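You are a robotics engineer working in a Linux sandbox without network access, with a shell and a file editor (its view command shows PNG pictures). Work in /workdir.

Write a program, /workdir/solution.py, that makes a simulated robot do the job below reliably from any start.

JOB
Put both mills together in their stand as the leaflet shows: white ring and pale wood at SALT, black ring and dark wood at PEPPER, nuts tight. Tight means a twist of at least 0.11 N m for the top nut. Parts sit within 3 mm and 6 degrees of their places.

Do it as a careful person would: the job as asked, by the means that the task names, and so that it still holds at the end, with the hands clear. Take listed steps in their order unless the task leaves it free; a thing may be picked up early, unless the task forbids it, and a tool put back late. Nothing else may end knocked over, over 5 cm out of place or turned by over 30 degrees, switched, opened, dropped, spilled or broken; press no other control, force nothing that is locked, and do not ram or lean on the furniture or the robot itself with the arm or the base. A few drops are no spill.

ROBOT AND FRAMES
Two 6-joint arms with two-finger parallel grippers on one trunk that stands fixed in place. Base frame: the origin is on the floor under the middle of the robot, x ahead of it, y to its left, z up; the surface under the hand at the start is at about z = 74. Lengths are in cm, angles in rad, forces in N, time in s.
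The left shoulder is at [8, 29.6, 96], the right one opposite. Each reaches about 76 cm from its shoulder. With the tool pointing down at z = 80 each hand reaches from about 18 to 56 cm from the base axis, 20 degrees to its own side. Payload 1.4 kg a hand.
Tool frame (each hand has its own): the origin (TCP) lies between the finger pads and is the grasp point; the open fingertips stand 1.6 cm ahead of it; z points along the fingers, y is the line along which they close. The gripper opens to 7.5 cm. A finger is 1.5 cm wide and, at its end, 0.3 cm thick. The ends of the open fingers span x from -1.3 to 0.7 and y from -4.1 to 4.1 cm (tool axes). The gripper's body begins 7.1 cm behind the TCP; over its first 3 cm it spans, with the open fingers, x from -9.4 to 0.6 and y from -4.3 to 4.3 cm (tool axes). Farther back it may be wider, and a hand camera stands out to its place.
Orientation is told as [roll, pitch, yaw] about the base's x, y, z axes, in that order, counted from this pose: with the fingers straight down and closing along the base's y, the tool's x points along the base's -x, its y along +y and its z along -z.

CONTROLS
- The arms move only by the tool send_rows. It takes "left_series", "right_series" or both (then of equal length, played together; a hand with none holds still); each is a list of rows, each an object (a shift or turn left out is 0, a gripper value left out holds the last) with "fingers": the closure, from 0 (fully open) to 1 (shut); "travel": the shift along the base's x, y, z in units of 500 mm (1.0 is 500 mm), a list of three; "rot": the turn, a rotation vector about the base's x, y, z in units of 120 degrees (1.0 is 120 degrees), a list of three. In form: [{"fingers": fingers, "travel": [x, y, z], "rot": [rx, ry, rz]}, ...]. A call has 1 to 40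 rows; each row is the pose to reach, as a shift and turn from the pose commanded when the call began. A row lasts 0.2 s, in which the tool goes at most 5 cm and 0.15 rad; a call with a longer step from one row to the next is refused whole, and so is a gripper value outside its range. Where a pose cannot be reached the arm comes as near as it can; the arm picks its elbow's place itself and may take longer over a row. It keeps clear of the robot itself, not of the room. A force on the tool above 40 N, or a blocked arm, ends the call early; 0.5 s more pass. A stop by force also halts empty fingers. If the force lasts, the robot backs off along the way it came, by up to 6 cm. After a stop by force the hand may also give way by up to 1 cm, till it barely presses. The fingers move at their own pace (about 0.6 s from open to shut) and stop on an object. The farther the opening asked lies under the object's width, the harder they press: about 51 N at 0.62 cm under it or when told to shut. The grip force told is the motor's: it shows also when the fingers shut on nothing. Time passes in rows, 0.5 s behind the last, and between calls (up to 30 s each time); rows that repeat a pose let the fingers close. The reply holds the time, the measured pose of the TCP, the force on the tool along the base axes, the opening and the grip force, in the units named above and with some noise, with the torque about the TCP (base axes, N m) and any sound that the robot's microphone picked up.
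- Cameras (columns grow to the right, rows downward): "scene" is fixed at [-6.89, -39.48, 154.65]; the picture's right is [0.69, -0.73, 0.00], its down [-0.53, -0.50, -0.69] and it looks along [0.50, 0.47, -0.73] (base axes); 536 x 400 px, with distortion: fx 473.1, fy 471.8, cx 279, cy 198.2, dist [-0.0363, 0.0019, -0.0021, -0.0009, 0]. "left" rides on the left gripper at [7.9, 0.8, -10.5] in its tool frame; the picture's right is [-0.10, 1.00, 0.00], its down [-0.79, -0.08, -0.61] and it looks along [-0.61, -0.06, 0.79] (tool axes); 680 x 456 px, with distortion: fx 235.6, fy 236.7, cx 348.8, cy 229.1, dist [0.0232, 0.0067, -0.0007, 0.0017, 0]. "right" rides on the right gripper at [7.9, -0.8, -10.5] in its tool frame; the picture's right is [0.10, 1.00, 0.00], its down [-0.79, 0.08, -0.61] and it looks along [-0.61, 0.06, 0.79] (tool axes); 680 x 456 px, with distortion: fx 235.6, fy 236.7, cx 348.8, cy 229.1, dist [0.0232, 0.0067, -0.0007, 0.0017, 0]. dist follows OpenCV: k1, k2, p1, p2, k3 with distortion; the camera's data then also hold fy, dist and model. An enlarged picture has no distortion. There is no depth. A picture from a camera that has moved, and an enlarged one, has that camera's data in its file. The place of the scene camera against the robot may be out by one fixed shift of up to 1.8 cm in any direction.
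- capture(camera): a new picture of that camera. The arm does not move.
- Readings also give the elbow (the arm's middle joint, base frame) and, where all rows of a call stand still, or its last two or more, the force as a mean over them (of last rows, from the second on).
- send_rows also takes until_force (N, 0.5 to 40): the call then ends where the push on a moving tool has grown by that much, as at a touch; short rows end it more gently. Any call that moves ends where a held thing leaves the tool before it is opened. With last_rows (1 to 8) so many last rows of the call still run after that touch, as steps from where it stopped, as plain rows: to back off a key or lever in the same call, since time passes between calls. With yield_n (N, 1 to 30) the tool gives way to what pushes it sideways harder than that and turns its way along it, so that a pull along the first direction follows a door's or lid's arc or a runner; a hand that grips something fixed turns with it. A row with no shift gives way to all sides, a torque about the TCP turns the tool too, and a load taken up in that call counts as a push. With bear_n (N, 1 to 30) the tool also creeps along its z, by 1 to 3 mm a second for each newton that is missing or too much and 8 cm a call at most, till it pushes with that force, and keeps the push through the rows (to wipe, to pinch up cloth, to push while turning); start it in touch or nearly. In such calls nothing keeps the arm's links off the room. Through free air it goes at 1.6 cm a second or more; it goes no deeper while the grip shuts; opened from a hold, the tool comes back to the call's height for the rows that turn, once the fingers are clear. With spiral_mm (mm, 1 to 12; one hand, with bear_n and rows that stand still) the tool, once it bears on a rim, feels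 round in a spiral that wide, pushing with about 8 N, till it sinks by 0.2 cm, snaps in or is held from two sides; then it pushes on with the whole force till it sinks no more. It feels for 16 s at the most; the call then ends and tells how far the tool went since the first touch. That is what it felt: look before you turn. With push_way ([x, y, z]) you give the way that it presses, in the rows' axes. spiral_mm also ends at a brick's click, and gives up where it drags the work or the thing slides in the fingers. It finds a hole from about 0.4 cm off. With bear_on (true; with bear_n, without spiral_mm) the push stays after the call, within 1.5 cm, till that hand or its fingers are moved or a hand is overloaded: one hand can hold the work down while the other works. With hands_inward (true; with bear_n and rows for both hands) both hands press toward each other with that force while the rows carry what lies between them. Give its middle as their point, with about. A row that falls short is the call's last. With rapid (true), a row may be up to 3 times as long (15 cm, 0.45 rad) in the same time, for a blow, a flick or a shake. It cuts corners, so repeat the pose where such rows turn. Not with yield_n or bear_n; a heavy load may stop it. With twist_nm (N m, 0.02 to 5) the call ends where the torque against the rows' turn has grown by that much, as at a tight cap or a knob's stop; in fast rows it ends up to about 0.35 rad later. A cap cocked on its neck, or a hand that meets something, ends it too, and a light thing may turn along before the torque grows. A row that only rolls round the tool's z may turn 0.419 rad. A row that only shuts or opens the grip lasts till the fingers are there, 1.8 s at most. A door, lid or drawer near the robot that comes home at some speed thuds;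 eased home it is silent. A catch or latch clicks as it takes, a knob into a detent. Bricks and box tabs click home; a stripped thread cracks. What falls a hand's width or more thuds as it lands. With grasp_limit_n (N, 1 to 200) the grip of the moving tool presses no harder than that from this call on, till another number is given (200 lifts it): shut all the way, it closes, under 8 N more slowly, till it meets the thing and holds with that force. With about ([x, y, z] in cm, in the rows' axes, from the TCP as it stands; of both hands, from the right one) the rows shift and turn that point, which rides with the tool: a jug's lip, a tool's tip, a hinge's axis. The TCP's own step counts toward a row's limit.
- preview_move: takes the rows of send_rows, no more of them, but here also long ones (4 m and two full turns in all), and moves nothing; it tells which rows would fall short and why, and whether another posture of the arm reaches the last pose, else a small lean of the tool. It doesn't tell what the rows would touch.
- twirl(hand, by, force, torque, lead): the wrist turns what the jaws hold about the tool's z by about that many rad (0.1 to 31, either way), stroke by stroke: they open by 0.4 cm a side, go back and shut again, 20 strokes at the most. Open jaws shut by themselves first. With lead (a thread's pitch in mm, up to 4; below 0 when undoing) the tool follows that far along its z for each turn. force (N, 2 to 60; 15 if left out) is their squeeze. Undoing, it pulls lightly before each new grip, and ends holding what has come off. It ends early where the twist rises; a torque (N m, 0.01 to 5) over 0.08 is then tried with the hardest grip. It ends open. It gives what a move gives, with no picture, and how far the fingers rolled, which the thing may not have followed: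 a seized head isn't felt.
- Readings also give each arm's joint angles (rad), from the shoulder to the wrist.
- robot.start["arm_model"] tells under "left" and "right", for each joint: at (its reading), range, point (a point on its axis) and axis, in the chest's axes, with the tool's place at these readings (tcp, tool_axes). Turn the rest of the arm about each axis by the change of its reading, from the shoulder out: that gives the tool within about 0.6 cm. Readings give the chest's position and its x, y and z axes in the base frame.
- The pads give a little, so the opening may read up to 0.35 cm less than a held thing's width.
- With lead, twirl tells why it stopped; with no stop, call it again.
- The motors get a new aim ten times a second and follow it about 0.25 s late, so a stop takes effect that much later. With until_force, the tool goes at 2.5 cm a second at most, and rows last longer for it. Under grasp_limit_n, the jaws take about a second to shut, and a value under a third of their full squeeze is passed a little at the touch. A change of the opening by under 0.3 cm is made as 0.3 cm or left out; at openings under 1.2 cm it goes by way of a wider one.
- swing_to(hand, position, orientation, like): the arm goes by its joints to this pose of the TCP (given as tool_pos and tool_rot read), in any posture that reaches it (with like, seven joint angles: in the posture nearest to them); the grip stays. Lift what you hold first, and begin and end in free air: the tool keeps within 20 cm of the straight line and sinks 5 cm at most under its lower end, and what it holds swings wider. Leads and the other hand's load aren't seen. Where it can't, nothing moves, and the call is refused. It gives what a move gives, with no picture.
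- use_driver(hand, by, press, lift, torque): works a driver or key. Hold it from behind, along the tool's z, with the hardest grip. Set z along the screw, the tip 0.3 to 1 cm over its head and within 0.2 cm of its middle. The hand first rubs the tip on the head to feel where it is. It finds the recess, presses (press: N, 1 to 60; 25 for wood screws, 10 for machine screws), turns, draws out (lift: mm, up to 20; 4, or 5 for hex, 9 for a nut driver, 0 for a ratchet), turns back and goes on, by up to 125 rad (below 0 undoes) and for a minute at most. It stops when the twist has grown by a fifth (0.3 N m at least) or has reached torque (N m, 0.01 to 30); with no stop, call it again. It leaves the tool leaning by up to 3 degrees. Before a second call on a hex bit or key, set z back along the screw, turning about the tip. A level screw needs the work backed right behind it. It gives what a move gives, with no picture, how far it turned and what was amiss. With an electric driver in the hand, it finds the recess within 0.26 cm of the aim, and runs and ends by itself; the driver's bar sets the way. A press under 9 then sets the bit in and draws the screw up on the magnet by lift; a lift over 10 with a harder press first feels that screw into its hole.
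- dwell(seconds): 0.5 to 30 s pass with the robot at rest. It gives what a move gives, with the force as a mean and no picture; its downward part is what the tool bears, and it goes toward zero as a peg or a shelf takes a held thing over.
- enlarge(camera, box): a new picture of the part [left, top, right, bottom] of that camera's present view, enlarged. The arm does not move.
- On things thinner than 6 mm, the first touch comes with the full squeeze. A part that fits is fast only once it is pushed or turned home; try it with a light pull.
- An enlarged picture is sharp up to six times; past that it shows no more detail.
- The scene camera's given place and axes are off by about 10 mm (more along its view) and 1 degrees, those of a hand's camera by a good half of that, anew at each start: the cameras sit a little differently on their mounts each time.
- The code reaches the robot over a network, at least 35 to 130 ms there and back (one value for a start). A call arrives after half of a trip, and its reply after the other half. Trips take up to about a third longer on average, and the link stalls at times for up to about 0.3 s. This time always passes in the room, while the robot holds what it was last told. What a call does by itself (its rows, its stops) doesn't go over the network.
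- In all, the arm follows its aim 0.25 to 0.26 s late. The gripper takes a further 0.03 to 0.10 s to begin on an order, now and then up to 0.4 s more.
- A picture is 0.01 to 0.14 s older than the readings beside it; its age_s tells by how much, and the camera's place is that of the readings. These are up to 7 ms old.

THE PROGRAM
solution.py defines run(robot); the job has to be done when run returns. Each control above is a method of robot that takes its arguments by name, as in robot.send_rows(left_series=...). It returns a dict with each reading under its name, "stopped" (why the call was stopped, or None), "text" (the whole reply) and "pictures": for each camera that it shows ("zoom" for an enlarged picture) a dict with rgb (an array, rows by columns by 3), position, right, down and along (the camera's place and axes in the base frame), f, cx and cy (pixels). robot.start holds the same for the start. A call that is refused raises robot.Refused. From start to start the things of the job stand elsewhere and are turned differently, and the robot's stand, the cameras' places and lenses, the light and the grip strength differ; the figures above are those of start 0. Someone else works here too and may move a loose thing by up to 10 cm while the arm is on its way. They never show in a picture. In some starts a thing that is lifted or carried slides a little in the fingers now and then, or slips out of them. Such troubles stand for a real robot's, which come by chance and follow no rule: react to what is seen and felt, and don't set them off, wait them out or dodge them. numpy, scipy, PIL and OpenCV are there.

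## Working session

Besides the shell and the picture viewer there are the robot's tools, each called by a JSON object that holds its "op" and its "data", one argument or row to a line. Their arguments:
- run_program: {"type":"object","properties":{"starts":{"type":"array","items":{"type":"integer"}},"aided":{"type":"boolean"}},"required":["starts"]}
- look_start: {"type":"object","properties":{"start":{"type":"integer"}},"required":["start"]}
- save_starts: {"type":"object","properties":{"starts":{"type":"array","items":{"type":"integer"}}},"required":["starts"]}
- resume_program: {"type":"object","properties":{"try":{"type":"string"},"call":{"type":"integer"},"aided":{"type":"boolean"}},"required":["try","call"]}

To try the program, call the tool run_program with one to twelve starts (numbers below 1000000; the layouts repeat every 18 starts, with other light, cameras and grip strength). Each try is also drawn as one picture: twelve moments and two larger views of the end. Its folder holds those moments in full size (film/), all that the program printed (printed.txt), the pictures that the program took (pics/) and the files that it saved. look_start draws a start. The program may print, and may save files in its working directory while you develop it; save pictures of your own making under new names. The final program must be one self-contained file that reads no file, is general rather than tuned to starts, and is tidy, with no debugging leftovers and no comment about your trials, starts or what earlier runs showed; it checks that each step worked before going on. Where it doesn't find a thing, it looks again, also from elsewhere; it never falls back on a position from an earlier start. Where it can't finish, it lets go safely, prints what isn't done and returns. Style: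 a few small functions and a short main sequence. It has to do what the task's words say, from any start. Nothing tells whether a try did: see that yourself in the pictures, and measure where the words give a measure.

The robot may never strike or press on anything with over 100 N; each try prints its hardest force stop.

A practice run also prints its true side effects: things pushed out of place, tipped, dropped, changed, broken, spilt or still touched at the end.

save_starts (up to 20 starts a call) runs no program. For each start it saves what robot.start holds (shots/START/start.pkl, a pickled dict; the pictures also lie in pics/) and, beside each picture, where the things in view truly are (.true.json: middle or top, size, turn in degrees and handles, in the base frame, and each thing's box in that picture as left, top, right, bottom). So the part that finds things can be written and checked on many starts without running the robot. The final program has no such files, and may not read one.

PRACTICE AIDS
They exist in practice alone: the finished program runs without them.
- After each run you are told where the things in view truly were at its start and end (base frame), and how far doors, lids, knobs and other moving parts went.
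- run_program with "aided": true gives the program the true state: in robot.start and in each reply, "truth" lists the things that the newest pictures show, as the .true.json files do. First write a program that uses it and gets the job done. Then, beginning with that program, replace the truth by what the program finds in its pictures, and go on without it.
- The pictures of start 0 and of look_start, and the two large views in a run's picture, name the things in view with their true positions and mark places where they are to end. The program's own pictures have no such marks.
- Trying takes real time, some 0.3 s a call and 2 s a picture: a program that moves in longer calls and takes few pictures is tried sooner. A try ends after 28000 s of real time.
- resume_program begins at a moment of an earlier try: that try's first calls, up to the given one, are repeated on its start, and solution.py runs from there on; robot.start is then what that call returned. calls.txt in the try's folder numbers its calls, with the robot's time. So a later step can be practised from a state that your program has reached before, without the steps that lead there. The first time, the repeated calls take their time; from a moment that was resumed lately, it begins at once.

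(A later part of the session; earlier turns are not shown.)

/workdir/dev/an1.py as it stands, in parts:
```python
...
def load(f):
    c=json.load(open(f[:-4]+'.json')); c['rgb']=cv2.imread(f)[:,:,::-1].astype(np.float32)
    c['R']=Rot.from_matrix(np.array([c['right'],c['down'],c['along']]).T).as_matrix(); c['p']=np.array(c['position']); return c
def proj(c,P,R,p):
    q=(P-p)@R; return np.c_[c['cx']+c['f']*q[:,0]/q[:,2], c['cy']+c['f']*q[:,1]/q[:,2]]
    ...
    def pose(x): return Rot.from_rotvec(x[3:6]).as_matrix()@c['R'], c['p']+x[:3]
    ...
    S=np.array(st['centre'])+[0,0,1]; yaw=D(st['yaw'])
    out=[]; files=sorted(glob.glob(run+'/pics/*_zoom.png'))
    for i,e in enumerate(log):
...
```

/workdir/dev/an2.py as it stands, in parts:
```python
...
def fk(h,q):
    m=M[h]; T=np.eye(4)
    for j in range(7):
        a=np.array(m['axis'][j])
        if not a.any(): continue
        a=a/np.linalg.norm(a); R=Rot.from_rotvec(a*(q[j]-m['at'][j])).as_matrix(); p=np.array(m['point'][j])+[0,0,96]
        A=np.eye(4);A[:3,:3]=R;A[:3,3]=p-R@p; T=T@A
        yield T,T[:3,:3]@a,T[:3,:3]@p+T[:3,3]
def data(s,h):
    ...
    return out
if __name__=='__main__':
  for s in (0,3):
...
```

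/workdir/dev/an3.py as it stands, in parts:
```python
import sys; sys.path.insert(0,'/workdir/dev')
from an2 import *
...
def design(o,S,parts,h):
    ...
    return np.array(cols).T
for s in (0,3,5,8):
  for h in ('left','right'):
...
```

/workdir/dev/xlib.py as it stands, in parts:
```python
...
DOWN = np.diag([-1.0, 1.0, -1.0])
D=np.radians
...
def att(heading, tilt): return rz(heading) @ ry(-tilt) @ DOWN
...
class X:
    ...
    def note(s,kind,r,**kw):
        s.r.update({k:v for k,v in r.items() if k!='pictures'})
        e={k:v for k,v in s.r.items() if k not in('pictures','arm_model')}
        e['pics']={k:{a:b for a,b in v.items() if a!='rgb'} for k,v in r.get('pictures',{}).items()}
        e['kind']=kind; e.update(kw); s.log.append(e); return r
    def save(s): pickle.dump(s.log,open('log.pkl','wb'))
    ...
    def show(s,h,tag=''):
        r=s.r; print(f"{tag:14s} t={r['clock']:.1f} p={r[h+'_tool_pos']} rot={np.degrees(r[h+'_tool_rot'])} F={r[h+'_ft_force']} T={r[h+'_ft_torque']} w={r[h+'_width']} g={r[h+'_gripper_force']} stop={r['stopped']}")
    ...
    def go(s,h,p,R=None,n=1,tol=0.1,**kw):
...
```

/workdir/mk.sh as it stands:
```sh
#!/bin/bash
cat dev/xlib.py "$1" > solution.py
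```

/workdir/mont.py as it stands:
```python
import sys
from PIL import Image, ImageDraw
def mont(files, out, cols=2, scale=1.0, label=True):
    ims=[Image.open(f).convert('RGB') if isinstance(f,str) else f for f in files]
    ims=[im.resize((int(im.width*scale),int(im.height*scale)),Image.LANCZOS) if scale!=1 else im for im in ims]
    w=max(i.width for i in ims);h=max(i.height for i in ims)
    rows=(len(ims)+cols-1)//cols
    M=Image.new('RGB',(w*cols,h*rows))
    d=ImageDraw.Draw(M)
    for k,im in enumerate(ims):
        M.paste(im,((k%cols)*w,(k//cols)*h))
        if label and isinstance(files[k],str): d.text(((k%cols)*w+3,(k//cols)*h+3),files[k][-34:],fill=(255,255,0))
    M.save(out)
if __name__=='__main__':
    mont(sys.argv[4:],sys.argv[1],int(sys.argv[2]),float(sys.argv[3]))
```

View /workdir/tmp/a.png

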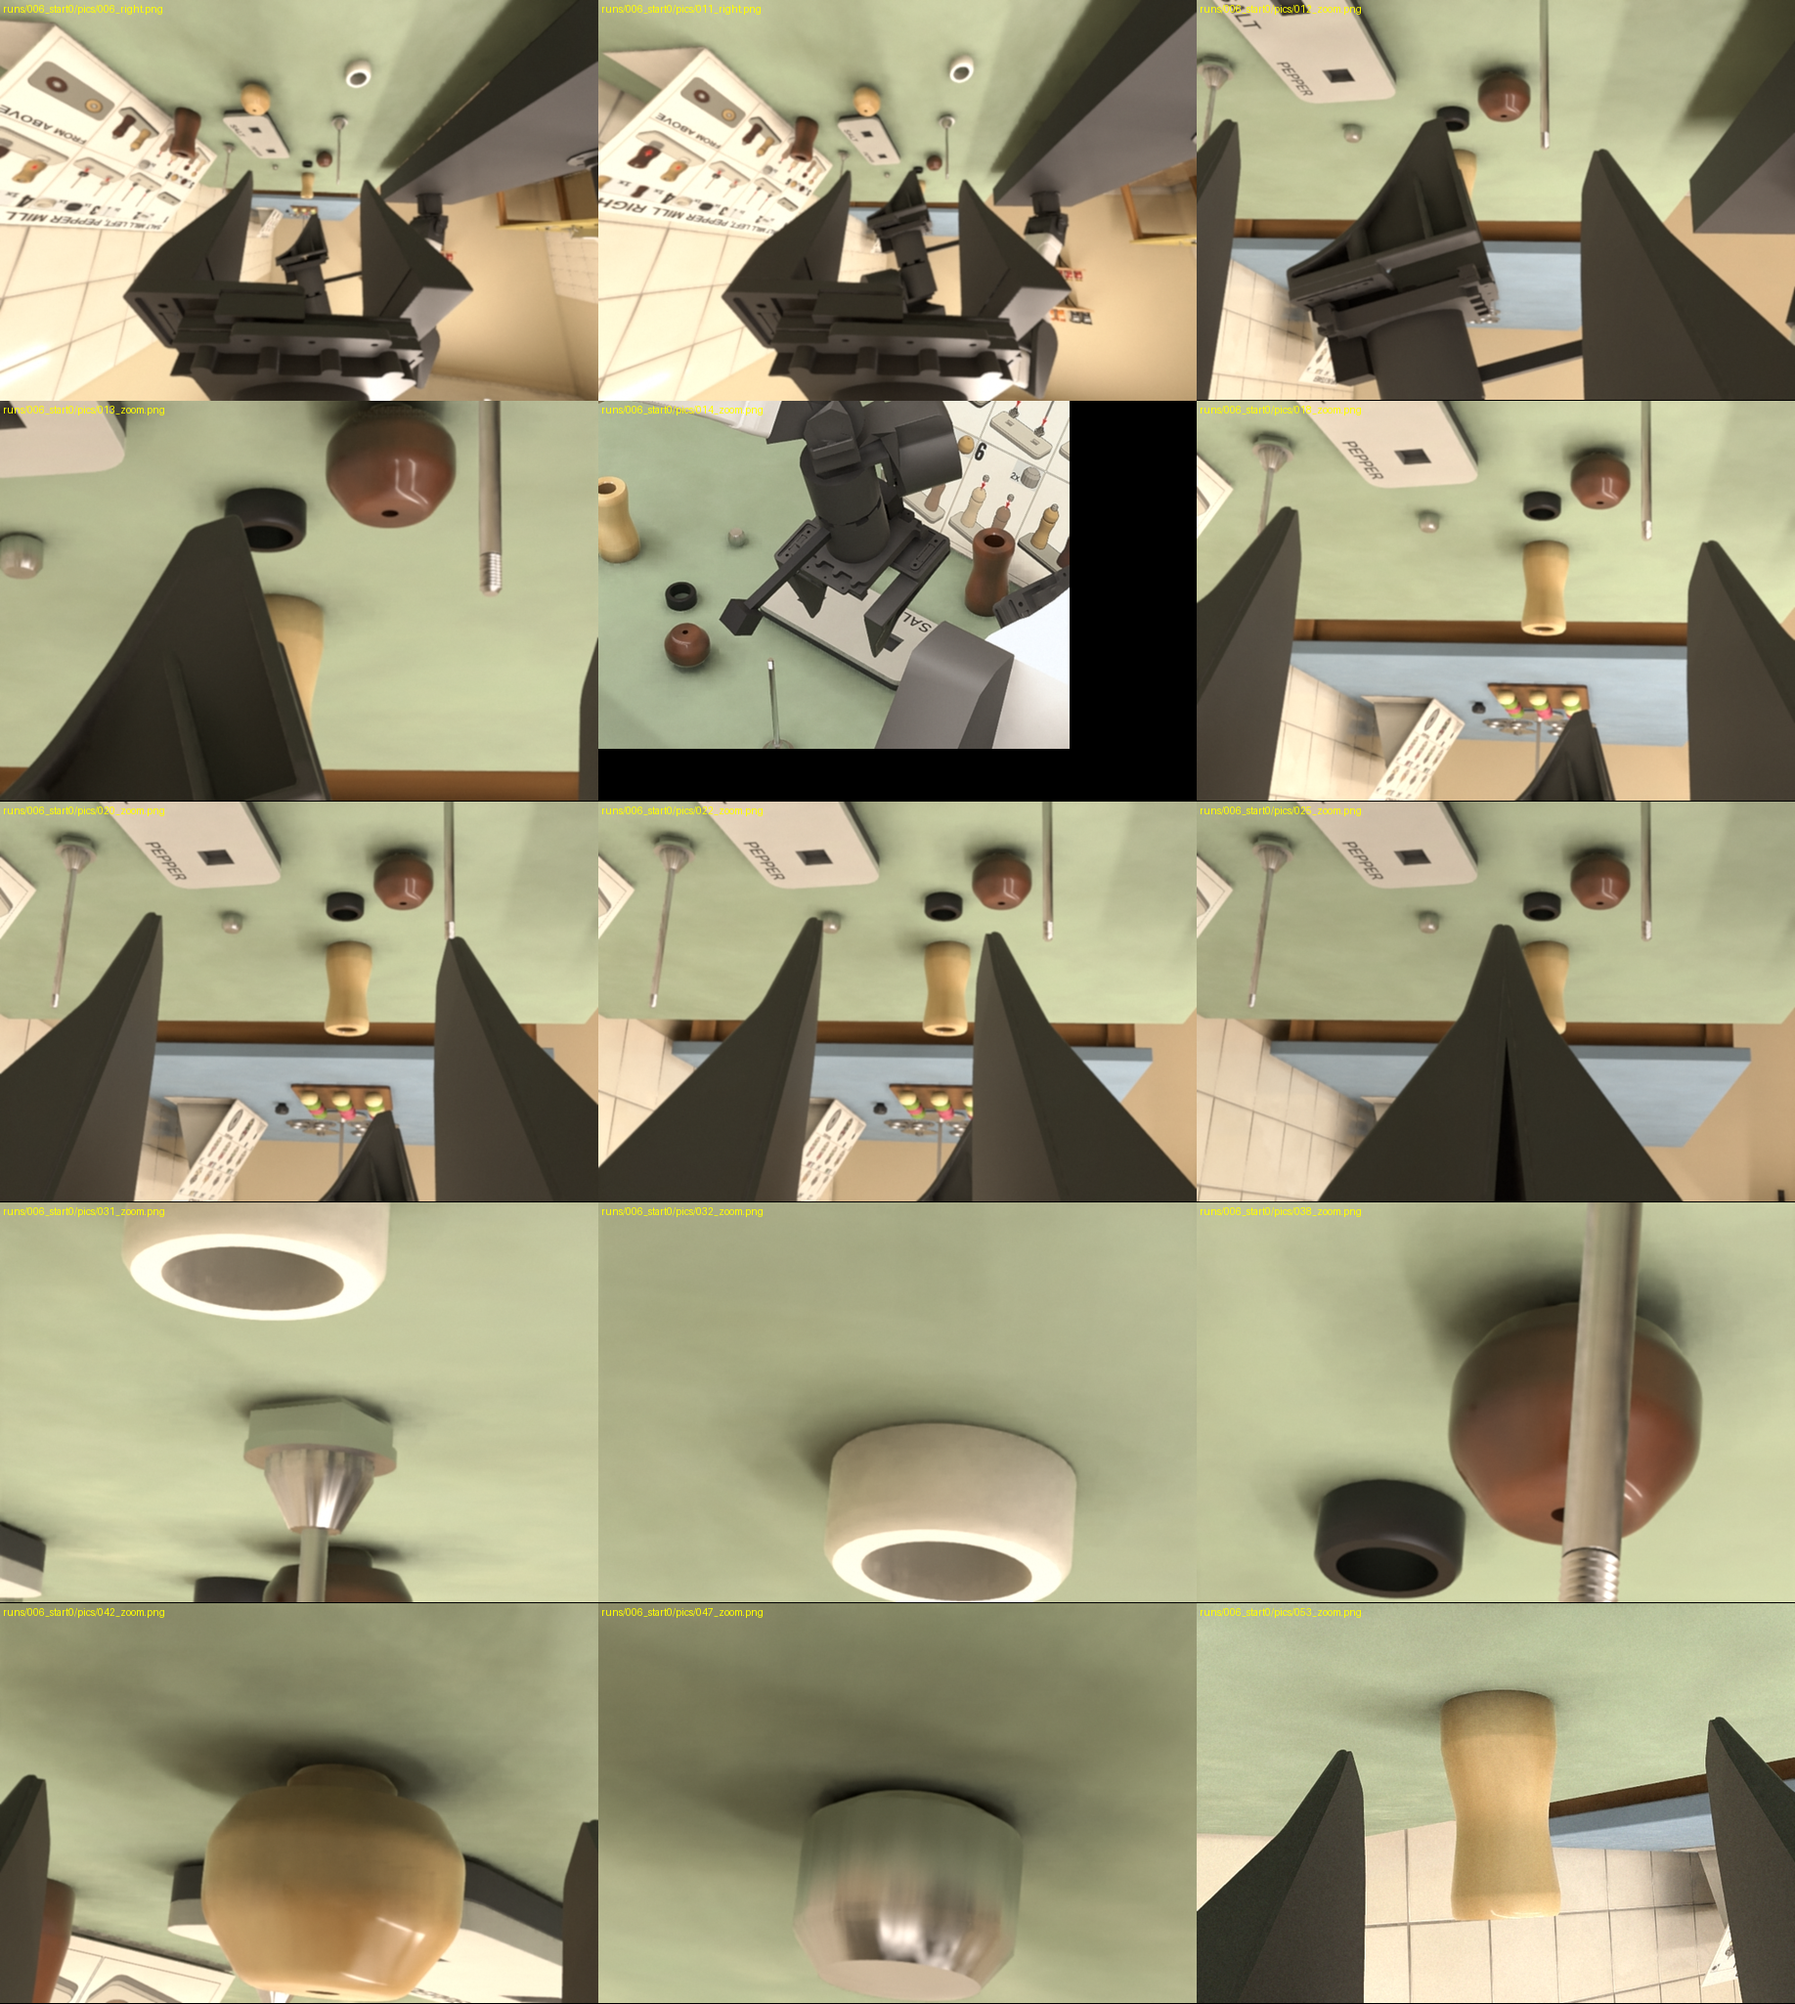

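```bash
cd /workdir; R=runs/006_start0; python3 - <<'EOF'
import pickle,numpy as np
np.set_printoptions(precision=2,suppress=True)
L=pickle.load(open('/workdir/runs/006_start0/log.pkl','rb'))
for e in L[-7:]:
    print(e['kind'],e.get('hand'),e.get('d'),e['clock'],e['left_tool_pos'],np.degrees(e['left_tool_rot']),e['left_joint angles'],e['left_ft_force'],e['stopped'],[l for l in e['text'].split('\n') if not l.startswith(('left_','right_','chest','clock'))])
EOF
ls $R/film; python3 mont.py tmp/a.png 2 0.9 $(ls $R/film/*.png | tail -4)
```

```text
zoom None None 39.4 [37.94, 29.67, 98.41] [  0.11 -14.73   0.46] [0.01, 0.11, 0.0, 1.679, 1.096, 1.578, 0.019] [1.2, -0.6, -0.1] None ['8.34 times; it has an f, cx and cy of its own']
rows right [-4.93 -1.77 15.7 ] 41.2 [37.95, 29.67, 98.42] [  0.11 -14.73   0.46] [0.01, 0.11, 0.0, 1.679, 1.096, 1.578, 0.019] [1.4, 0.1, -0.5] None ["right joints allow a turn about the tool's z of: [2.269, -1.745]"]
rows left [-1.95 10.33 -0.42] 42.7 [36.34, 39.67, 98.23] [  0.11 -29.62  28.88] [-0.276, -0.122, 0.0, 1.967, 0.792, 1.686, 0.201] [4.2, 0.1, 1.6] None ["left joints allow a turn about the tool's z of: [2.443, -1.92]"]
rows left [ -0.34   3.33 -17.23] 44.5 [35.96, 43.25, 81.22] [ -0.4  -45.78  45.49] [-0.288, 0.126, 0.0, 2.649, -0.368, 1.918, 0.368] [-0.9, 0.2, 2.4] None ["left joints allow a turn about the tool's z of: [2.618, -1.745]"]
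rows left [ 0.04 -0.25 -0.22] 45.2 [35.79, 43.05, 80.97] [ -0.4  -45.09  45.26] [-0.286, 0.133, 0.0, 2.648, -0.361, 1.913, 0.372] [-1.4, 0.1, 0.8] None ["left joints allow a turn about the tool's z of: [2.618, -1.745]"]
zoom None None 45.2 [35.79, 43.05, 80.97] [ -0.4  -45.09  45.26] [-0.286, 0.133, 0.0, 2.648, -0.361, 1.913, 0.372] [-1.4, 0.1, 0.8] None ['3.24 times; it has an f, cx and cy of its own']
rows left [ 0.21 -3.05 17.03] 47.0 [36.04, 40.02, 97.57] [  0.4  -29.91  30.42] [-0.283, -0.131, 0.0, 2.002, 0.763, 1.702, 0.216] [-1.2, -0.2, -1.5] None ["left joints allow a turn about the tool's z of: [2.443, -1.92]"]
00_0s.png
01_6s.png
02_6s.png
03_13s.png
04_19s.png
05_24s.png
06_24s.png
07_30s.png
08_37s.png
09_43s.png
10_43s.png
11_47s.png
```

View /workdir/tmp/a.png

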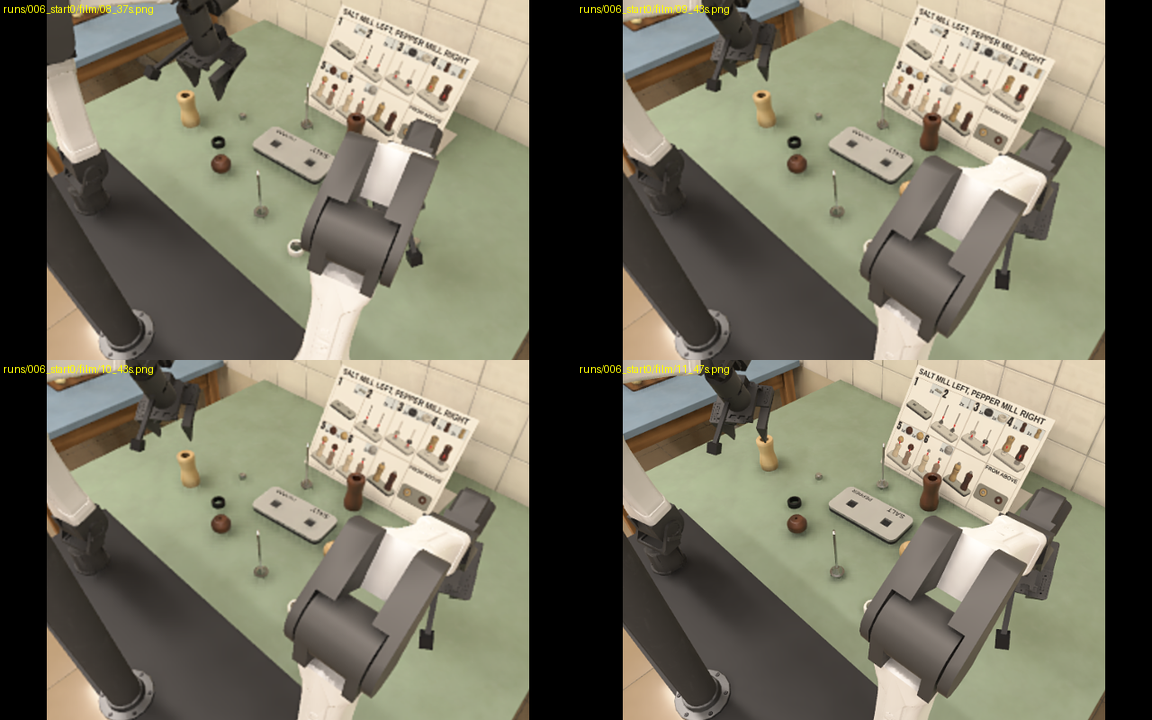

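```bash
cd /workdir; cat > dev/an4.py <<'EOF'
import sys; sys.path.insert(0,'/workdir/dev')
from an2 import *
src=open('/workdir/dev/an3.py').read(); exec(src[src.index('def tw'):src.index('for s in')])
def calib(s,h):
    dd=[o for o in data(s,h) if o['fr']>0.95]
    S=np.array([t for t in dd[0]['e']['truth'] if 'stand' in t['name']][0]['centre'])+[0,0,1]
    parts=['tool','joint']; W=np.array([1,1,1,25,25,25.])
    A=np.vstack([design(o,S,parts,h)*W[:,None] for o in dd]); y=np.concatenate([np.r_[o['dt'],o['w']]*W for o in dd])
    pr=np.r_[[.5]*3,[3]*3,[2.]*6]
    x=np.linalg.lstsq(np.vstack([A/0.1,np.diag(1/pr)]),np.r_[y/0.1,0*pr],rcond=None)[0]
    def corr(c,e):
        o=dict(tp=np.array(e[h+'_tool_pos']),tR=Rot.from_euler('xyz',e[h+'_tool_rot']).as_matrix()@DOWN,ax=[(a,p) for T,a,p in fk(h,e[h+'_joint angles'])])
        t=design(o,S,parts,h)@x; Rw=Rot.from_rotvec(t[3:]).as_matrix()
        c['R']=Rw@c['R']; c['p']=o['tp']+t[:3]+Rw@(c['p']-o['tp']); return o['tp']+t[:3],Rw@o['tR']
    return corr
def rect(c,O,ex,ez,xr,zr,px):
    X,Z=np.meshgrid(np.arange(xr[0],xr[1],px),np.arange(zr[1],zr[0],-px))
    u=proj(c,O+X.ravel()[:,None]*ex+Z.ravel()[:,None]*ez,c['R'],c['p']).astype(np.float32).reshape(*X.shape,2)
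    im=np.clip(cv2.remap(c['rgb'],u[...,0],u[...,1],cv2.INTER_CUBIC),0,255).astype(np.uint8)
    g=1 if px>0.008 else 0.5
    for k in np.arange(np.ceil(xr[0]),xr[1],g):
        i=int(round((k-xr[0])/px)); im[::3,i]=(255,0,0) if k==0 else (0,0,255); cv2.putText(im,f'{k:g}',(i+2,12),0,0.4,(255,255,0))
    for k in np.arange(np.ceil(zr[0]),zr[1],g):
        i=min(int(round((zr[1]-k)/px)),len(im)-1); im[i,::3]=(255,0,0) if k==0 else (0,0,255); cv2.putText(im,f'{k:g}',(2,i-2),0,0.4,(255,255,0))
    return im
if __name__=='__main__':
    run='/workdir/runs/006_start0'; log=pickle.load(open(run+'/log.pkl','rb'))
    Z=dict(zip([f[-12:-9] for f in sorted(glob.glob(run+'/pics/*_zoom.png'))],[e for e in log if e['kind']=='zoom']))
    cr={h:calib(0,h) for h in('left','right')}
    from PIL import Image
    ims=[]
    for n,h,O,xr,zr,px in [('031','right',[34.2,9.6,74],(-2.5,2.5),(-.8,4.5),.008),('042','right',[50.2,.6,74],(-3.2,3.2),(-.8,5.2),.009),('047','right',[52.1,-22,74],(-1.5,1.5),(-.5,2.3),.005),('053','left',[48.9,54.8,74],(-4,4),(-1,11),.018),('013','right',[34.2,9.6,74],(-1.5,1.5),(12.5,16),.006)]:
        c=load(f'{run}/pics/{n}_zoom.png'); cr[h](c,Z[n]); O=np.array(O); d=O-c['p']; print(n,d); d[2]=0; d/=np.linalg.norm(d)
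        ims.append(Image.fromarray(rect(c,O,np.cross(d,[0,0,1]),np.array([0,0,1.]),xr,zr,px)))
    c=load(f'{run}/pics/012_zoom.png'); cr['right'](c,Z['012']); p,R=cr['left'](dict(R=np.eye(3),p=np.zeros(3)),Z['012'])
    ims.append(Image.fromarray(rect(c,p-3.9*R[:,1],-R[:,0],-R[:,2],(-7,11),(-3,14),.026)))
    sys.path.insert(0,'/workdir'); from mont import mont; mont(ims,'/workdir/tmp/a.png',3)
EOF
python3 dev/an4.py
```

```text
031 [ 7.78 32.61 -9.24]
042 [10.22 17.29 -5.89]
047 [15.33  8.2  -5.37]
053 [22.11 21.3  -9.05]
013 [ -2.    42.18 -32.29]
```

View /workdir/tmp/a.png

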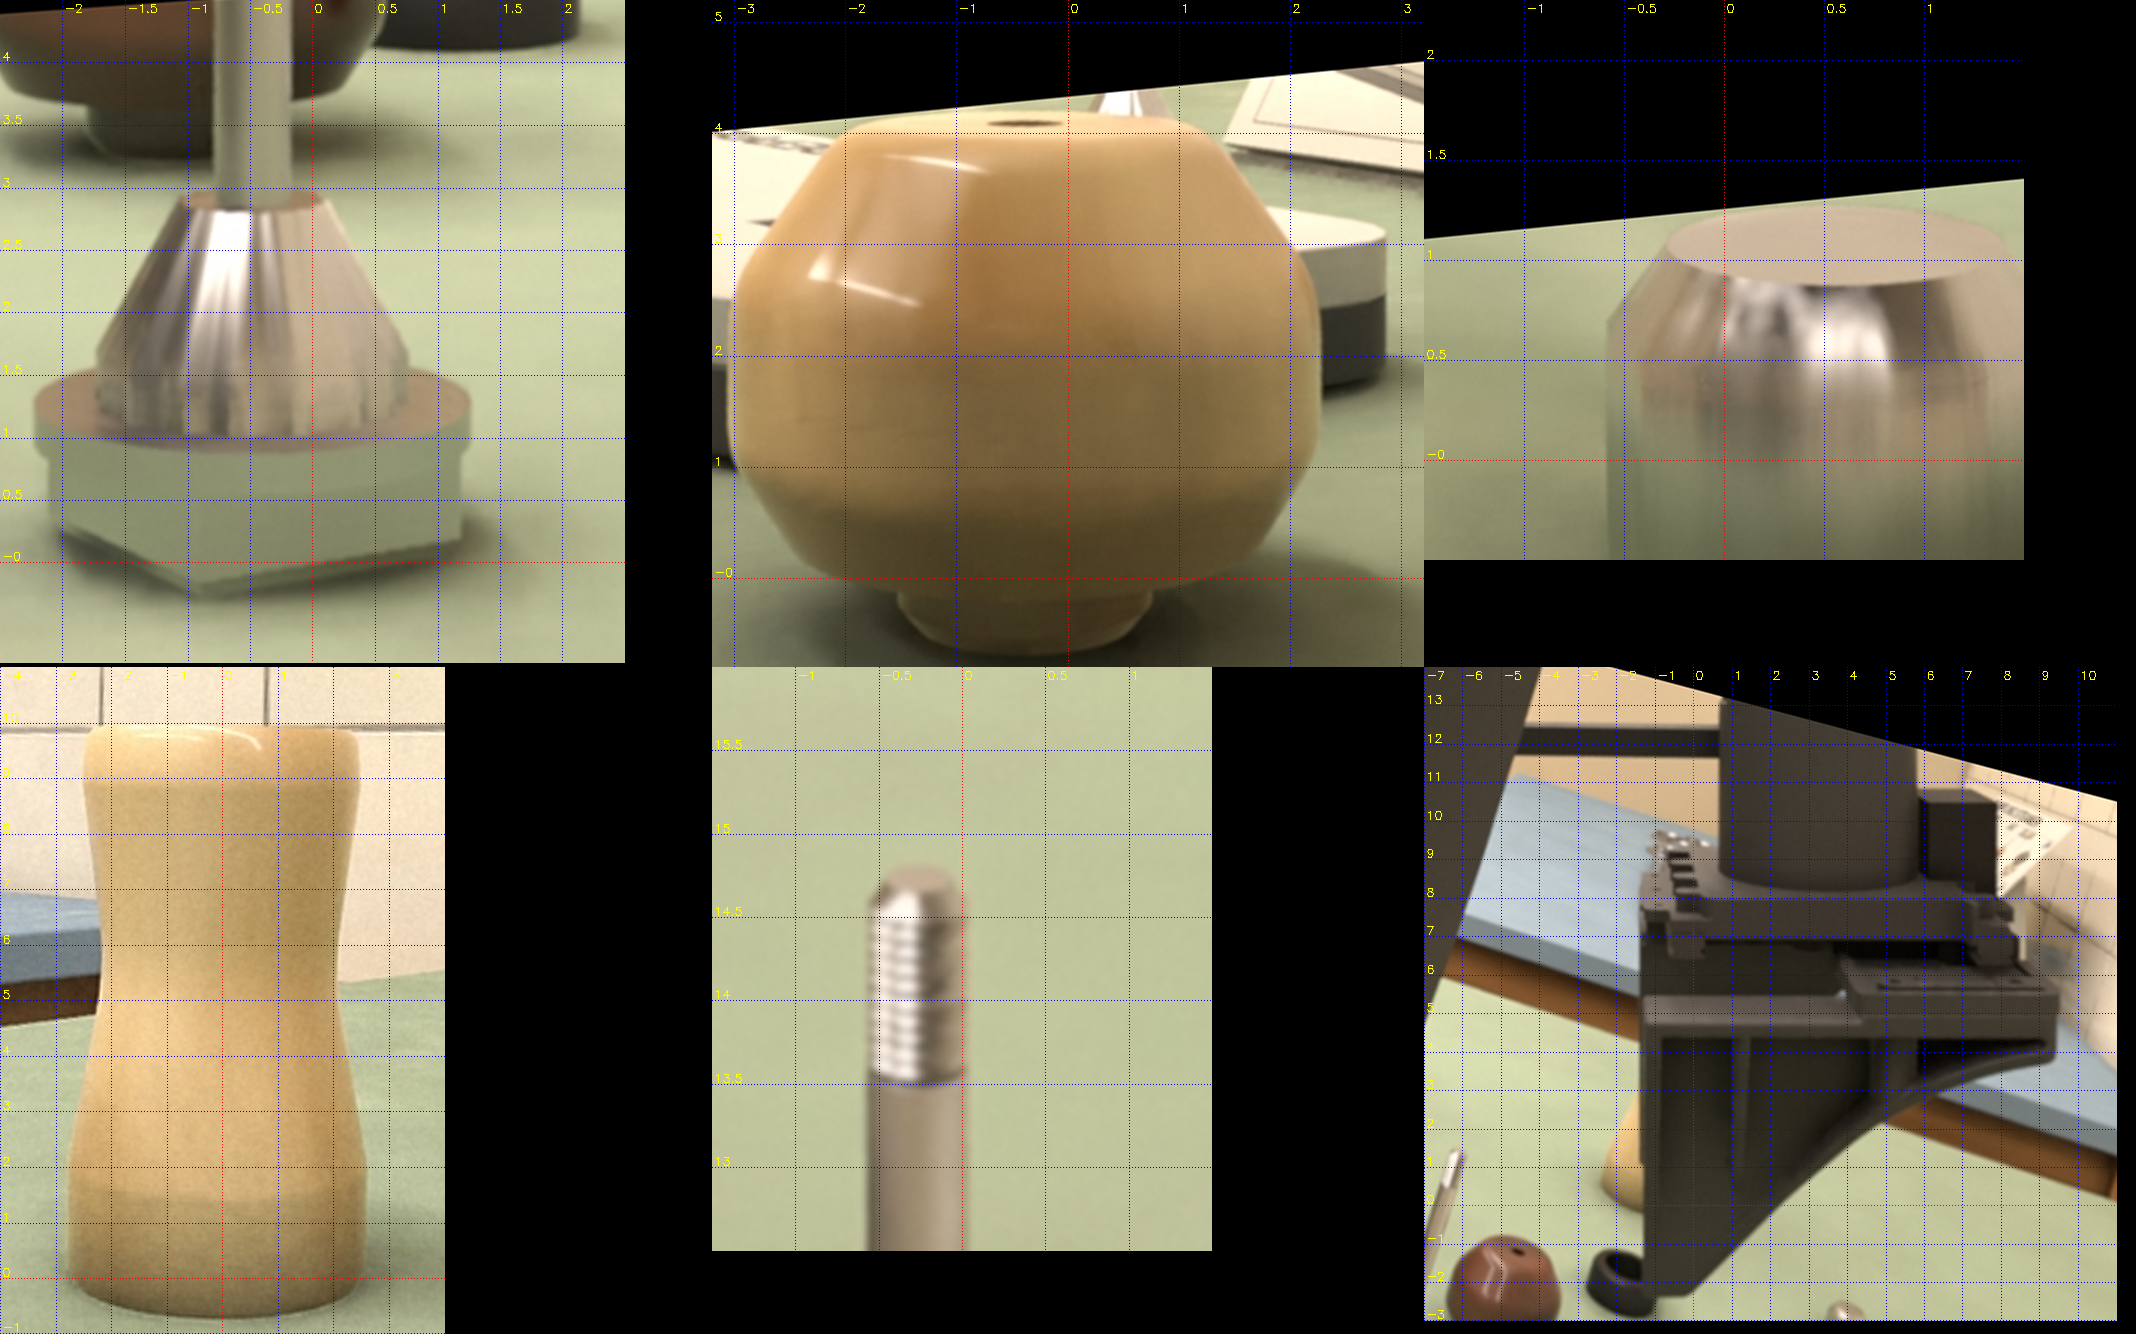

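```bash
cd /workdir; cat > dev/e5.py <<'EOF'
def run(robot):
    x=X(robot); t0=time.time()
    L='left'
    def path(pts,**kw):
        rows=[dict(travel=list(np.array(p)/50)) for p in pts]
        x.note('rows',robot.send_rows(left_series=rows,**kw)); return x.pose(L)[0]
    rng=np.random.default_rng(0)
    for P,hd,t in (([55,10,95],-22,38),([48,20,95],15,30)):
        x.go(L,P,att(D(hd),D(t)),n=1); x.show(L)
        for mode in ('plain','onesided','onesided_slow','dither','ditherbig'):
            cmd=np.zeros(3); errs=[]
            for k in range(9):
                new=rng.uniform(-.15,.15,3) if k<8 else np.zeros(3); d=new-cmd; cmd=new
                if mode=='plain': pts=[d,d]
                elif mode=='onesided': b=np.array([0,1.0,1.5]); pts=[d+b,d+b,d+b*.5,d+b*.15,d,d]
                elif mode=='onesided_slow': b=np.array([0,1.0,1.5]); pts=[d+b,d+b]+[d+b*s for s in (.8,.6,.4,.3,.2,.1,.05,0,0)]
                else:
                    a=0.5 if mode=='dither' else 0.9
                    pts=[d+a*(1-i/16)*np.array([np.cos(i*1.57),np.sin(i*1.57),np.cos(i*1.57+2.2)]) for i in range(17)]
                p=path(pts); errs.append(np.r_[p-cmd-P])
            e=np.array(errs); print(mode,'mean',e.mean(0),'sd mm',10*e.std(0))
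            p0=x.pose(L)[0]; tr=[]
            x.note('d',robot.dwell(seconds=2)); print('    after dwell',10*(x.pose(L)[0]-p0))
            p0=x.pose(L)[0]
            for k in range(6): tr.append(np.round(10*(path([[0,0,-.1],[0,0,-.2]])-p0),1).tolist())
            print('    descent',tr)
            path([[0,0,1.2]])
    x.save(); print('real',time.time()-t0)
EOF
./mk.sh dev/e5.py
```

```text
(no output)
```

{"op": "run_program", "data": {
  "starts": [0,7],
  "aided": true
}}

```text
start 0: the program ran to its end; ended at 335 s after 172 calls; force stops 0; side effects: none; picture: runs/007_start0/film.png
truly, at the start (base frame, cm): mill stand middle [53.9, 17.4, 75.0], turned 95.0 degrees; mill spindle middle [34.2, 9.6, 81.6], turned -161.0 degrees; grinding ring middle [32.5, -3.5, 74.8], turned -136.0 degrees; mill barrel middle [43.7, 49.2, 78.9], turned -53.0 degrees; mill head middle [50.2, 0.6, 76.2], turned -24.0 degrees; mill spindle middle [65.5, 23.5, 81.6], turned -20.0 degrees; grinding ring middle [43.0, 35.9, 74.8], turned -87.0 degrees; mill barrel middle [68.7, 8.8, 78.9], turned 97.0 degrees; mill head middle [37.2, 27.6, 76.2], turned -93.0 degrees; top nut middle [55.3, 39.5, 74.9], turned -169.0 degrees; top nut middle [52.1, -22.0, 74.9], turned 95.0 degrees
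truly, at the end (base frame, cm): mill stand middle [53.9, 17.4, 75.0], turned 95.0 degrees; mill spindle middle [34.2, 9.6, 81.6], turned -161.0 degrees; grinding ring middle [32.5, -3.5, 74.8], turned -136.0 degrees; mill barrel middle [43.7, 49.2, 78.9], turned -53.0 degrees; mill head middle [50.2, 0.6, 76.2], turned -24.0 degrees; mill spindle middle [65.5, 23.5, 81.6], turned -20.0 degrees; grinding ring middle [43.0, 35.9, 74.8], turned -87.0 degrees; mill barrel middle [68.7, 8.8, 78.9], turned 97.0 degrees; mill head middle [37.2, 27.6, 76.2], turned -93.0 degrees; top nut middle [55.3, 39.5, 74.9], turned -169.0 degrees; top nut middle [52.1, -22.0, 74.9], turned 95.0 degrees; mills leaflet middle [83.2, 10.5, 87.3], turned -89.0 degrees
               t=2.6 p=[54.86, 10.48, 95.48] rot=[  0.   -37.53 -21.43] F=[-5.3, 2.9, -2.2] T=[0.01, 0.02, 0.02] w=7.5 g=0.1 stop=None
plain mean [0.06 0.24 0.31] sd mm [0.81 0.96 1.33]
    after dwell [-0.1 -0.1  0. ]
    descent [[0.0, -0.1, -0.1], [0.0, 0.4, -3.2], [0.3, 0.2, -3.6], [0.8, 0.1, -4.8], [1.1, -0.1, -5.2], [0.7, -0.1, -7.7]]
onesided mean [0.03 0.13 0.37] sd mm [0.73 0.51 1.78]
    after dwell [-0.1  0.  -0.1]
    descent [[1.2, -0.2, 0.1], [1.0, 0.0, -1.2], [1.2, -0.9, -1.4], [1.1, -0.8, -3.4], [0.4, -1.4, -6.1], [0.8, -1.1, -6.8]]
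onesided_slow mean [-0.01  0.19  0.34] sd mm [0.44 0.5  2.36]
    after dwell [ 0.   0.  -0.1]
    descent [[0.0, -1.4, -1.9], [-0.5, -1.4, -4.2], [0.0, -1.6, -5.6], [0.1, -1.5, -7.1], [0.2, -1.1, -9.4], [-0.1, -1.3, -10.9]]
dither mean [-0.02  0.08 -0.17] sd mm [0.46 0.38 1.77]
    after dwell [0.1 0.  0.2]
    descent [[-0.1, -0.8, 0.2], [1.0, -1.1, 0.5], [0.5, -1.0, -2.0], [0.3, -0.5, -4.6], [0.3, -1.1, -5.1], [0.3, -1.2, -7.6]]
ditherbig mean [-0.03  0.05 -0.14] sd mm [0.74 0.41 1.27]
    after dwell [0.  0.  0.1]
    descent [[0.2, 0.2, -0.3], [0.1, 0.5, -1.7], [-0.1, 0.8, -3.9], [-0.4, 1.2, -5.6], [0.6, 1.2, -5.8], [0.4, 1.0, -7.3]]
               t=169.5 p=[48.33, 19.88, 95.37] rot=[ -0.23 -30.6   14.61] F=[1.1, -0.6, 0.0] T=[0.04, -0.05, -0.04] w=7.5 g=0.1 stop=None
plain mean [ 0.13 -0.11  0.36] sd mm [0.67 0.46 0.74]
    after dwell [0. 0. 0.]
    descent [[0.1, 0.3, -0.3], [-1.0, 0.4, -2.1], [-0.8, 0.5, -3.2], [-0.8, 0.6, -5.6], [-1.3, -0.2, -6.6], [-0.6, 0.1, -7.7]]
onesided mean [ 0.1  -0.03  1.02] sd mm [0.55 0.81 1.76]
    after dwell [-0.2 -0.1 -0.2]
    descent [[-0.7, 0.9, -3.1], [-0.4, 1.1, -4.1], [0.1, 0.9, -4.7], [1.1, 0.2, -5.1], [0.8, 0.6, -7.7], [1.1, 0.3, -9.4]]
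onesided_slow mean [0.17 0.02 1.03] sd mm [0.36 0.52 1.5 ]
    after dwell [-0.9  0.  -0.4]
    descent [[0.1, 0.1, -1.2], [0.3, -0.2, -2.6], [0.4, -0.3, -4.9], [1.0, -0.7, -4.9], [0.9, -0.7, -7.5], [-0.8, -0.5, -11.8]]
dither mean [ 0.07 -0.09  0.49] sd mm [0.68 0.41 0.98]
    after dwell [0.1 0.  0.1]
    descent [[0.5, 0.2, 0.0], [0.3, 0.2, -1.0], [1.1, -0.1, -0.8], [0.8, -0.1, -3.9], [0.3, 0.0, -6.0], [-0.2, -0.2, -8.2]]
ditherbig mean [ 0.07 -0.04  0.46] sd mm [0.72 0.29 1.44]
    after dwell [0.  0.  0.1]
    descent [[0.3, -0.1, -0.1], [0.8, 0.0, 0.0], [0.5, 0.2, -4.0], [0.6, -0.3, -4.6], [0.5, -0.2, -6.3], [1.2, -0.2, -6.9]]
real 195.8543882369995

start 7: the program ran to its end; ended at 341 s after 172 calls; force stops 0; side effects: none; picture: runs/007_start7/film.png
truly, at the start (base frame, cm): mill stand middle [54.8, 6.5, 75.0], turned -93.0 degrees; mill spindle middle [38.6, 12.4, 81.6], turned 9.0 degrees; grinding ring middle [31.3, -11.0, 74.8], turned -37.0 degrees; mill barrel middle [67.2, 17.2, 78.9], turned -67.0 degrees; mill head middle [50.6, -31.7, 76.2], turned 72.0 degrees; mill spindle middle [29.5, -21.2, 81.6], turned -24.0 degrees; grinding ring middle [52.0, 24.4, 74.8], turned -25.0 degrees; mill barrel middle [68.1, -4.0, 78.9], turned -44.0 degrees; mill head middle [50.0, 34.6, 76.2], turned 128.0 degrees; top nut middle [68.0, 24.3, 74.9], turned 172.0 degrees; top nut middle [58.6, -17.6, 74.9], turned -153.0 degrees
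truly, at the end (base frame, cm): mill stand middle [54.8, 6.5, 75.0], turned -93.0 degrees; mill spindle middle [38.6, 12.4, 81.6], turned 9.0 degrees; grinding ring middle [31.3, -11.0, 74.8], turned -37.0 degrees; mill barrel middle [67.2, 17.2, 78.9], turned -67.0 degrees; mill head middle [50.6, -31.7, 76.2], turned 72.0 degrees; mill spindle middle [29.5, -21.2, 81.6], turned -24.0 degrees; grinding ring middle [52.0, 24.4, 74.8], turned -25.0 degrees; mill barrel middle [68.1, -4.0, 78.9], turned -44.0 degrees; mill head middle [50.0, 34.6, 76.2], turned 128.0 degrees; top nut middle [68.0, 24.3, 74.9], turned 172.0 degrees; top nut middle [58.6, -17.6, 74.9], turned -153.0 degrees; mills leaflet middle [87.2, 15.9, 87.3], turned -92.0 degrees
               t=3.8 p=[54.72, 9.97, 95.3] rot=[ -0.11 -37.93 -22.12] F=[-2.0, 1.6, 0.1] T=[-0.02, 0.06, -0.03] w=7.49 g=0.1 stop=None
plain mean [-0.07 -0.06  0.2 ] sd mm [1.47 0.53 0.9 ]
    after dwell [0. 0. 0.]
    descent [[-0.1, -0.1, 0.0], [0.3, 0.5, -0.3], [-0.7, 0.6, -3.8], [-0.5, 0.1, -4.9], [-0.4, 0.2, -6.3], [-0.8, 0.5, -9.1]]
onesided mean [0.06 0.21 0.42] sd mm [0.48 0.21 1.24]
    after dwell [-0.1 -0.1 -0.2]
    descent [[-0.1, 0.2, -1.4], [-0.4, -0.6, -3.4], [0.5, -0.8, -4.0], [0.8, -1.3, -5.4], [0.3, -1.3, -7.0], [0.5, -1.4, -9.3]]
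onesided_slow mean [0.02 0.15 0.43] sd mm [0.32 0.61 2.05]
    after dwell [-0.1 -0.1 -0.1]
    descent [[-0.1, -0.7, -2.1], [1.1, -0.6, -2.1], [0.8, -0.5, -3.9], [-0.8, -0.2, -8.6], [-0.5, -0.6, -9.6], [-0.2, -0.7, -10.7]]
dither mean [-0.05  0.01 -0.22] sd mm [0.58 0.32 1.4 ]
    after dwell [ 0.1 -0.1  0.1]
    descent [[0.0, 0.0, 0.1], [0.1, -0.7, -1.2], [0.5, -0.9, -1.9], [0.7, -0.4, -3.7], [0.5, -0.5, -5.6], [1.2, -0.7, -5.7]]
ditherbig mean [-0.03 -0.02 -0.11] sd mm [0.66 0.33 1.13]
    after dwell [0.  0.  0.1]
    descent [[-0.1, -0.7, 0.2], [1.0, 1.0, -2.2], [1.3, -0.5, -1.4], [1.4, -0.7, -2.2], [1.5, -0.7, -3.9], [1.3, -0.1, -7.3]]
               t=173.3 p=[48.53, 19.67, 95.29] rot=[  0.11 -29.97  14.32] F=[4.7, -1.4, 0.3] T=[-0.03, 0.0, -0.04] w=7.49 g=0.0 stop=None
plain mean [ 0.18 -0.25  0.16] sd mm [1.06 0.33 1.2 ]
    after dwell [0.  0.1 0. ]
    descent [[-0.2, 0.1, -1.0], [-0.2, 0.4, -2.5], [-0.3, 0.6, -3.8], [-0.8, 0.8, -6.0], [-0.6, 0.1, -7.4], [0.3, 0.5, -7.8]]
onesided mean [0.16 0.03 0.68] sd mm [0.41 0.71 1.8 ]
    after dwell [-0.1 -0.1 -0.2]
    descent [[-0.9, -0.2, -2.2], [-0.3, 0.0, -3.9], [-0.8, 0.2, -6.1], [-0.7, -0.2, -7.4], [0.1, 0.3, -8.1], [0.5, 0.5, -8.9]]
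onesided_slow mean [0.14 0.05 0.77] sd mm [0.51 0.36 1.2 ]
    after dwell [-0.1 -0.1 -0.1]
    descent [[0.6, 0.0, -0.3], [0.2, -0.1, -3.3], [-0.2, 0.0, -5.7], [0.5, -0.2, -5.5], [0.4, -0.6, -7.5], [-0.2, -0.8, -9.6]]
dither mean [ 0.04 -0.03  0.27] sd mm [0.85 0.38 0.82]
    after dwell [0.1 0.  0.1]
    descent [[0.2, -0.9, -0.1], [1.3, -0.5, -0.4], [0.3, -0.1, -3.2], [-0.6, -0.1, -7.0], [0.5, 0.4, -7.9], [0.1, 0.0, -8.8]]
ditherbig mean [ 0.06 -0.03  0.25] sd mm [0.9  0.62 0.94]
    after dwell [0.1 0.  0.1]
    descent [[0.3, -0.4, 0.0], [1.5, -0.5, 0.5], [0.9, -0.9, -2.0], [1.8, -0.8, -2.4], [0.9, -0.1, -4.1], [2.0, -0.5, -4.9]]
real 194.88951683044434
```

```bash
cd /workdir; cat runs/007_start0/printed.txt runs/007_start7/printed.txt | cut -c1-170
```

```text
               t=2.6 p=[54.86, 10.48, 95.48] rot=[  0.   -37.53 -21.43] F=[-5.3, 2.9, -2.2] T=[0.01, 0.02, 0.02] w=7.5 g=0.1 stop=None
plain mean [0.06 0.24 0.31] sd mm [0.81 0.96 1.33]
    after dwell [-0.1 -0.1  0. ]
    descent [[0.0, -0.1, -0.1], [0.0, 0.4, -3.2], [0.3, 0.2, -3.6], [0.8, 0.1, -4.8], [1.1, -0.1, -5.2], [0.7, -0.1, -7.7]]
onesided mean [0.03 0.13 0.37] sd mm [0.73 0.51 1.78]
    after dwell [-0.1  0.  -0.1]
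    descent [[1.2, -0.2, 0.1], [1.0, 0.0, -1.2], [1.2, -0.9, -1.4], [1.1, -0.8, -3.4], [0.4, -1.4, -6.1], [0.8, -1.1, -6.8]]
onesided_slow mean [-0.01  0.19  0.34] sd mm [0.44 0.5  2.36]
    after dwell [ 0.   0.  -0.1]
    descent [[0.0, -1.4, -1.9], [-0.5, -1.4, -4.2], [0.0, -1.6, -5.6], [0.1, -1.5, -7.1], [0.2, -1.1, -9.4], [-0.1, -1.3, -10.9]]
dither mean [-0.02  0.08 -0.17] sd mm [0.46 0.38 1.77]
    after dwell [0.1 0.  0.2]
    descent [[-0.1, -0.8, 0.2], [1.0, -1.1, 0.5], [0.5, -1.0, -2.0], [0.3, -0.5, -4.6], [0.3, -1.1, -5.1], [0.3, -1.2, -7.6]]
ditherbig mean [-0.03  0.05 -0.14] sd mm [0.74 0.41 1.27]
    after dwell [0.  0.  0.1]
    descent [[0.2, 0.2, -0.3], [0.1, 0.5, -1.7], [-0.1, 0.8, -3.9], [-0.4, 1.2, -5.6], [0.6, 1.2, -5.8], [0.4, 1.0, -7.3]]
               t=169.5 p=[48.33, 19.88, 95.37] rot=[ -0.23 -30.6   14.61] F=[1.1, -0.6, 0.0] T=[0.04, -0.05, -0.04] w=7.5 g=0.1 stop=None
plain mean [ 0.13 -0.11  0.36] sd mm [0.67 0.46 0.74]
    after dwell [0. 0. 0.]
    descent [[0.1, 0.3, -0.3], [-1.0, 0.4, -2.1], [-0.8, 0.5, -3.2], [-0.8, 0.6, -5.6], [-1.3, -0.2, -6.6], [-0.6, 0.1, -7.7]]
onesided mean [ 0.1  -0.03  1.02] sd mm [0.55 0.81 1.76]
    after dwell [-0.2 -0.1 -0.2]
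    descent [[-0.7, 0.9, -3.1], [-0.4, 1.1, -4.1], [0.1, 0.9, -4.7], [1.1, 0.2, -5.1], [0.8, 0.6, -7.7], [1.1, 0.3, -9.4]]
onesided_slow mean [0.17 0.02 1.03] sd mm [0.36 0.52 1.5 ]
    after dwell [-0.9  0.  -0.4]
    descent [[0.1, 0.1, -1.2], [0.3, -0.2, -2.6], [0.4, -0.3, -4.9], [1.0, -0.7, -4.9], [0.9, -0.7, -7.5], [-0.8, -0.5, -11.8]]
dither mean [ 0.07 -0.09  0.49] sd mm [0.68 0.41 0.98]
    after dwell [0.1 0.  0.1]
    descent [[0.5, 0.2, 0.0], [0.3, 0.2, -1.0], [1.1, -0.1, -0.8], [0.8, -0.1, -3.9], [0.3, 0.0, -6.0], [-0.2, -0.2, -8.2]]
ditherbig mean [ 0.07 -0.04  0.46] sd mm [0.72 0.29 1.44]
    after dwell [0.  0.  0.1]
    descent [[0.3, -0.1, -0.1], [0.8, 0.0, 0.0], [0.5, 0.2, -4.0], [0.6, -0.3, -4.6], [0.5, -0.2, -6.3], [1.2, -0.2, -6.9]]
real 195.8543882369995
               t=3.8 p=[54.72, 9.97, 95.3] rot=[ -0.11 -37.93 -22.12] F=[-2.0, 1.6, 0.1] T=[-0.02, 0.06, -0.03] w=7.49 g=0.1 stop=None
plain mean [-0.07 -0.06  0.2 ] sd mm [1.47 0.53 0.9 ]
    after dwell [0. 0. 0.]
    descent [[-0.1, -0.1, 0.0], [0.3, 0.5, -0.3], [-0.7, 0.6, -3.8], [-0.5, 0.1, -4.9], [-0.4, 0.2, -6.3], [-0.8, 0.5, -9.1]]
onesided mean [0.06 0.21 0.42] sd mm [0.48 0.21 1.24]
    after dwell [-0.1 -0.1 -0.2]
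    descent [[-0.1, 0.2, -1.4], [-0.4, -0.6, -3.4], [0.5, -0.8, -4.0], [0.8, -1.3, -5.4], [0.3, -1.3, -7.0], [0.5, -1.4, -9.3]]
onesided_slow mean [0.02 0.15 0.43] sd mm [0.32 0.61 2.05]
    after dwell [-0.1 -0.1 -0.1]
    descent [[-0.1, -0.7, -2.1], [1.1, -0.6, -2.1], [0.8, -0.5, -3.9], [-0.8, -0.2, -8.6], [-0.5, -0.6, -9.6], [-0.2, -0.7, -10.7]]
dither mean [-0.05  0.01 -0.22] sd mm [0.58 0.32 1.4 ]
    after dwell [ 0.1 -0.1  0.1]
    descent [[0.0, 0.0, 0.1], [0.1, -0.7, -1.2], [0.5, -0.9, -1.9], [0.7, -0.4, -3.7], [0.5, -0.5, -5.6], [1.2, -0.7, -5.7]]
ditherbig mean [-0.03 -0.02 -0.11] sd mm [0.66 0.33 1.13]
    after dwell [0.  0.  0.1]
    descent [[-0.1, -0.7, 0.2], [1.0, 1.0, -2.2], [1.3, -0.5, -1.4], [1.4, -0.7, -2.2], [1.5, -0.7, -3.9], [1.3, -0.1, -7.3]]
               t=173.3 p=[48.53, 19.67, 95.29] rot=[  0.11 -29.97  14.32] F=[4.7, -1.4, 0.3] T=[-0.03, 0.0, -0.04] w=7.49 g=0.0 stop=None
plain mean [ 0.18 -0.25  0.16] sd mm [1.06 0.33 1.2 ]
    after dwell [0.  0.1 0. ]
    descent [[-0.2, 0.1, -1.0], [-0.2, 0.4, -2.5], [-0.3, 0.6, -3.8], [-0.8, 0.8, -6.0], [-0.6, 0.1, -7.4], [0.3, 0.5, -7.8]]
onesided mean [0.16 0.03 0.68] sd mm [0.41 0.71 1.8 ]
    after dwell [-0.1 -0.1 -0.2]
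    descent [[-0.9, -0.2, -2.2], [-0.3, 0.0, -3.9], [-0.8, 0.2, -6.1], [-0.7, -0.2, -7.4], [0.1, 0.3, -8.1], [0.5, 0.5, -8.9]]
onesided_slow mean [0.14 0.05 0.77] sd mm [0.51 0.36 1.2 ]
    after dwell [-0.1 -0.1 -0.1]
    descent [[0.6, 0.0, -0.3], [0.2, -0.1, -3.3], [-0.2, 0.0, -5.7], [0.5, -0.2, -5.5], [0.4, -0.6, -7.5], [-0.2, -0.8, -9.6]]
dither mean [ 0.04 -0.03  0.27] sd mm [0.85 0.38 0.82]
    after dwell [0.1 0.  0.1]
    descent [[0.2, -0.9, -0.1], [1.3, -0.5, -0.4], [0.3, -0.1, -3.2], [-0.6, -0.1, -7.0], [0.5, 0.4, -7.9], [0.1, 0.0, -8.8]]
ditherbig mean [ 0.06 -0.03  0.25] sd mm [0.9  0.62 0.94]
    after dwell [0.1 0.  0.1]
    descent [[0.3, -0.4, 0.0], [1.5, -0.5, 0.5], [0.9, -0.9, -2.0], [1.8, -0.8, -2.4], [0.9, -0.1, -4.1], [2.0, -0.5, -4.9]]
real 194.88951683044434
```

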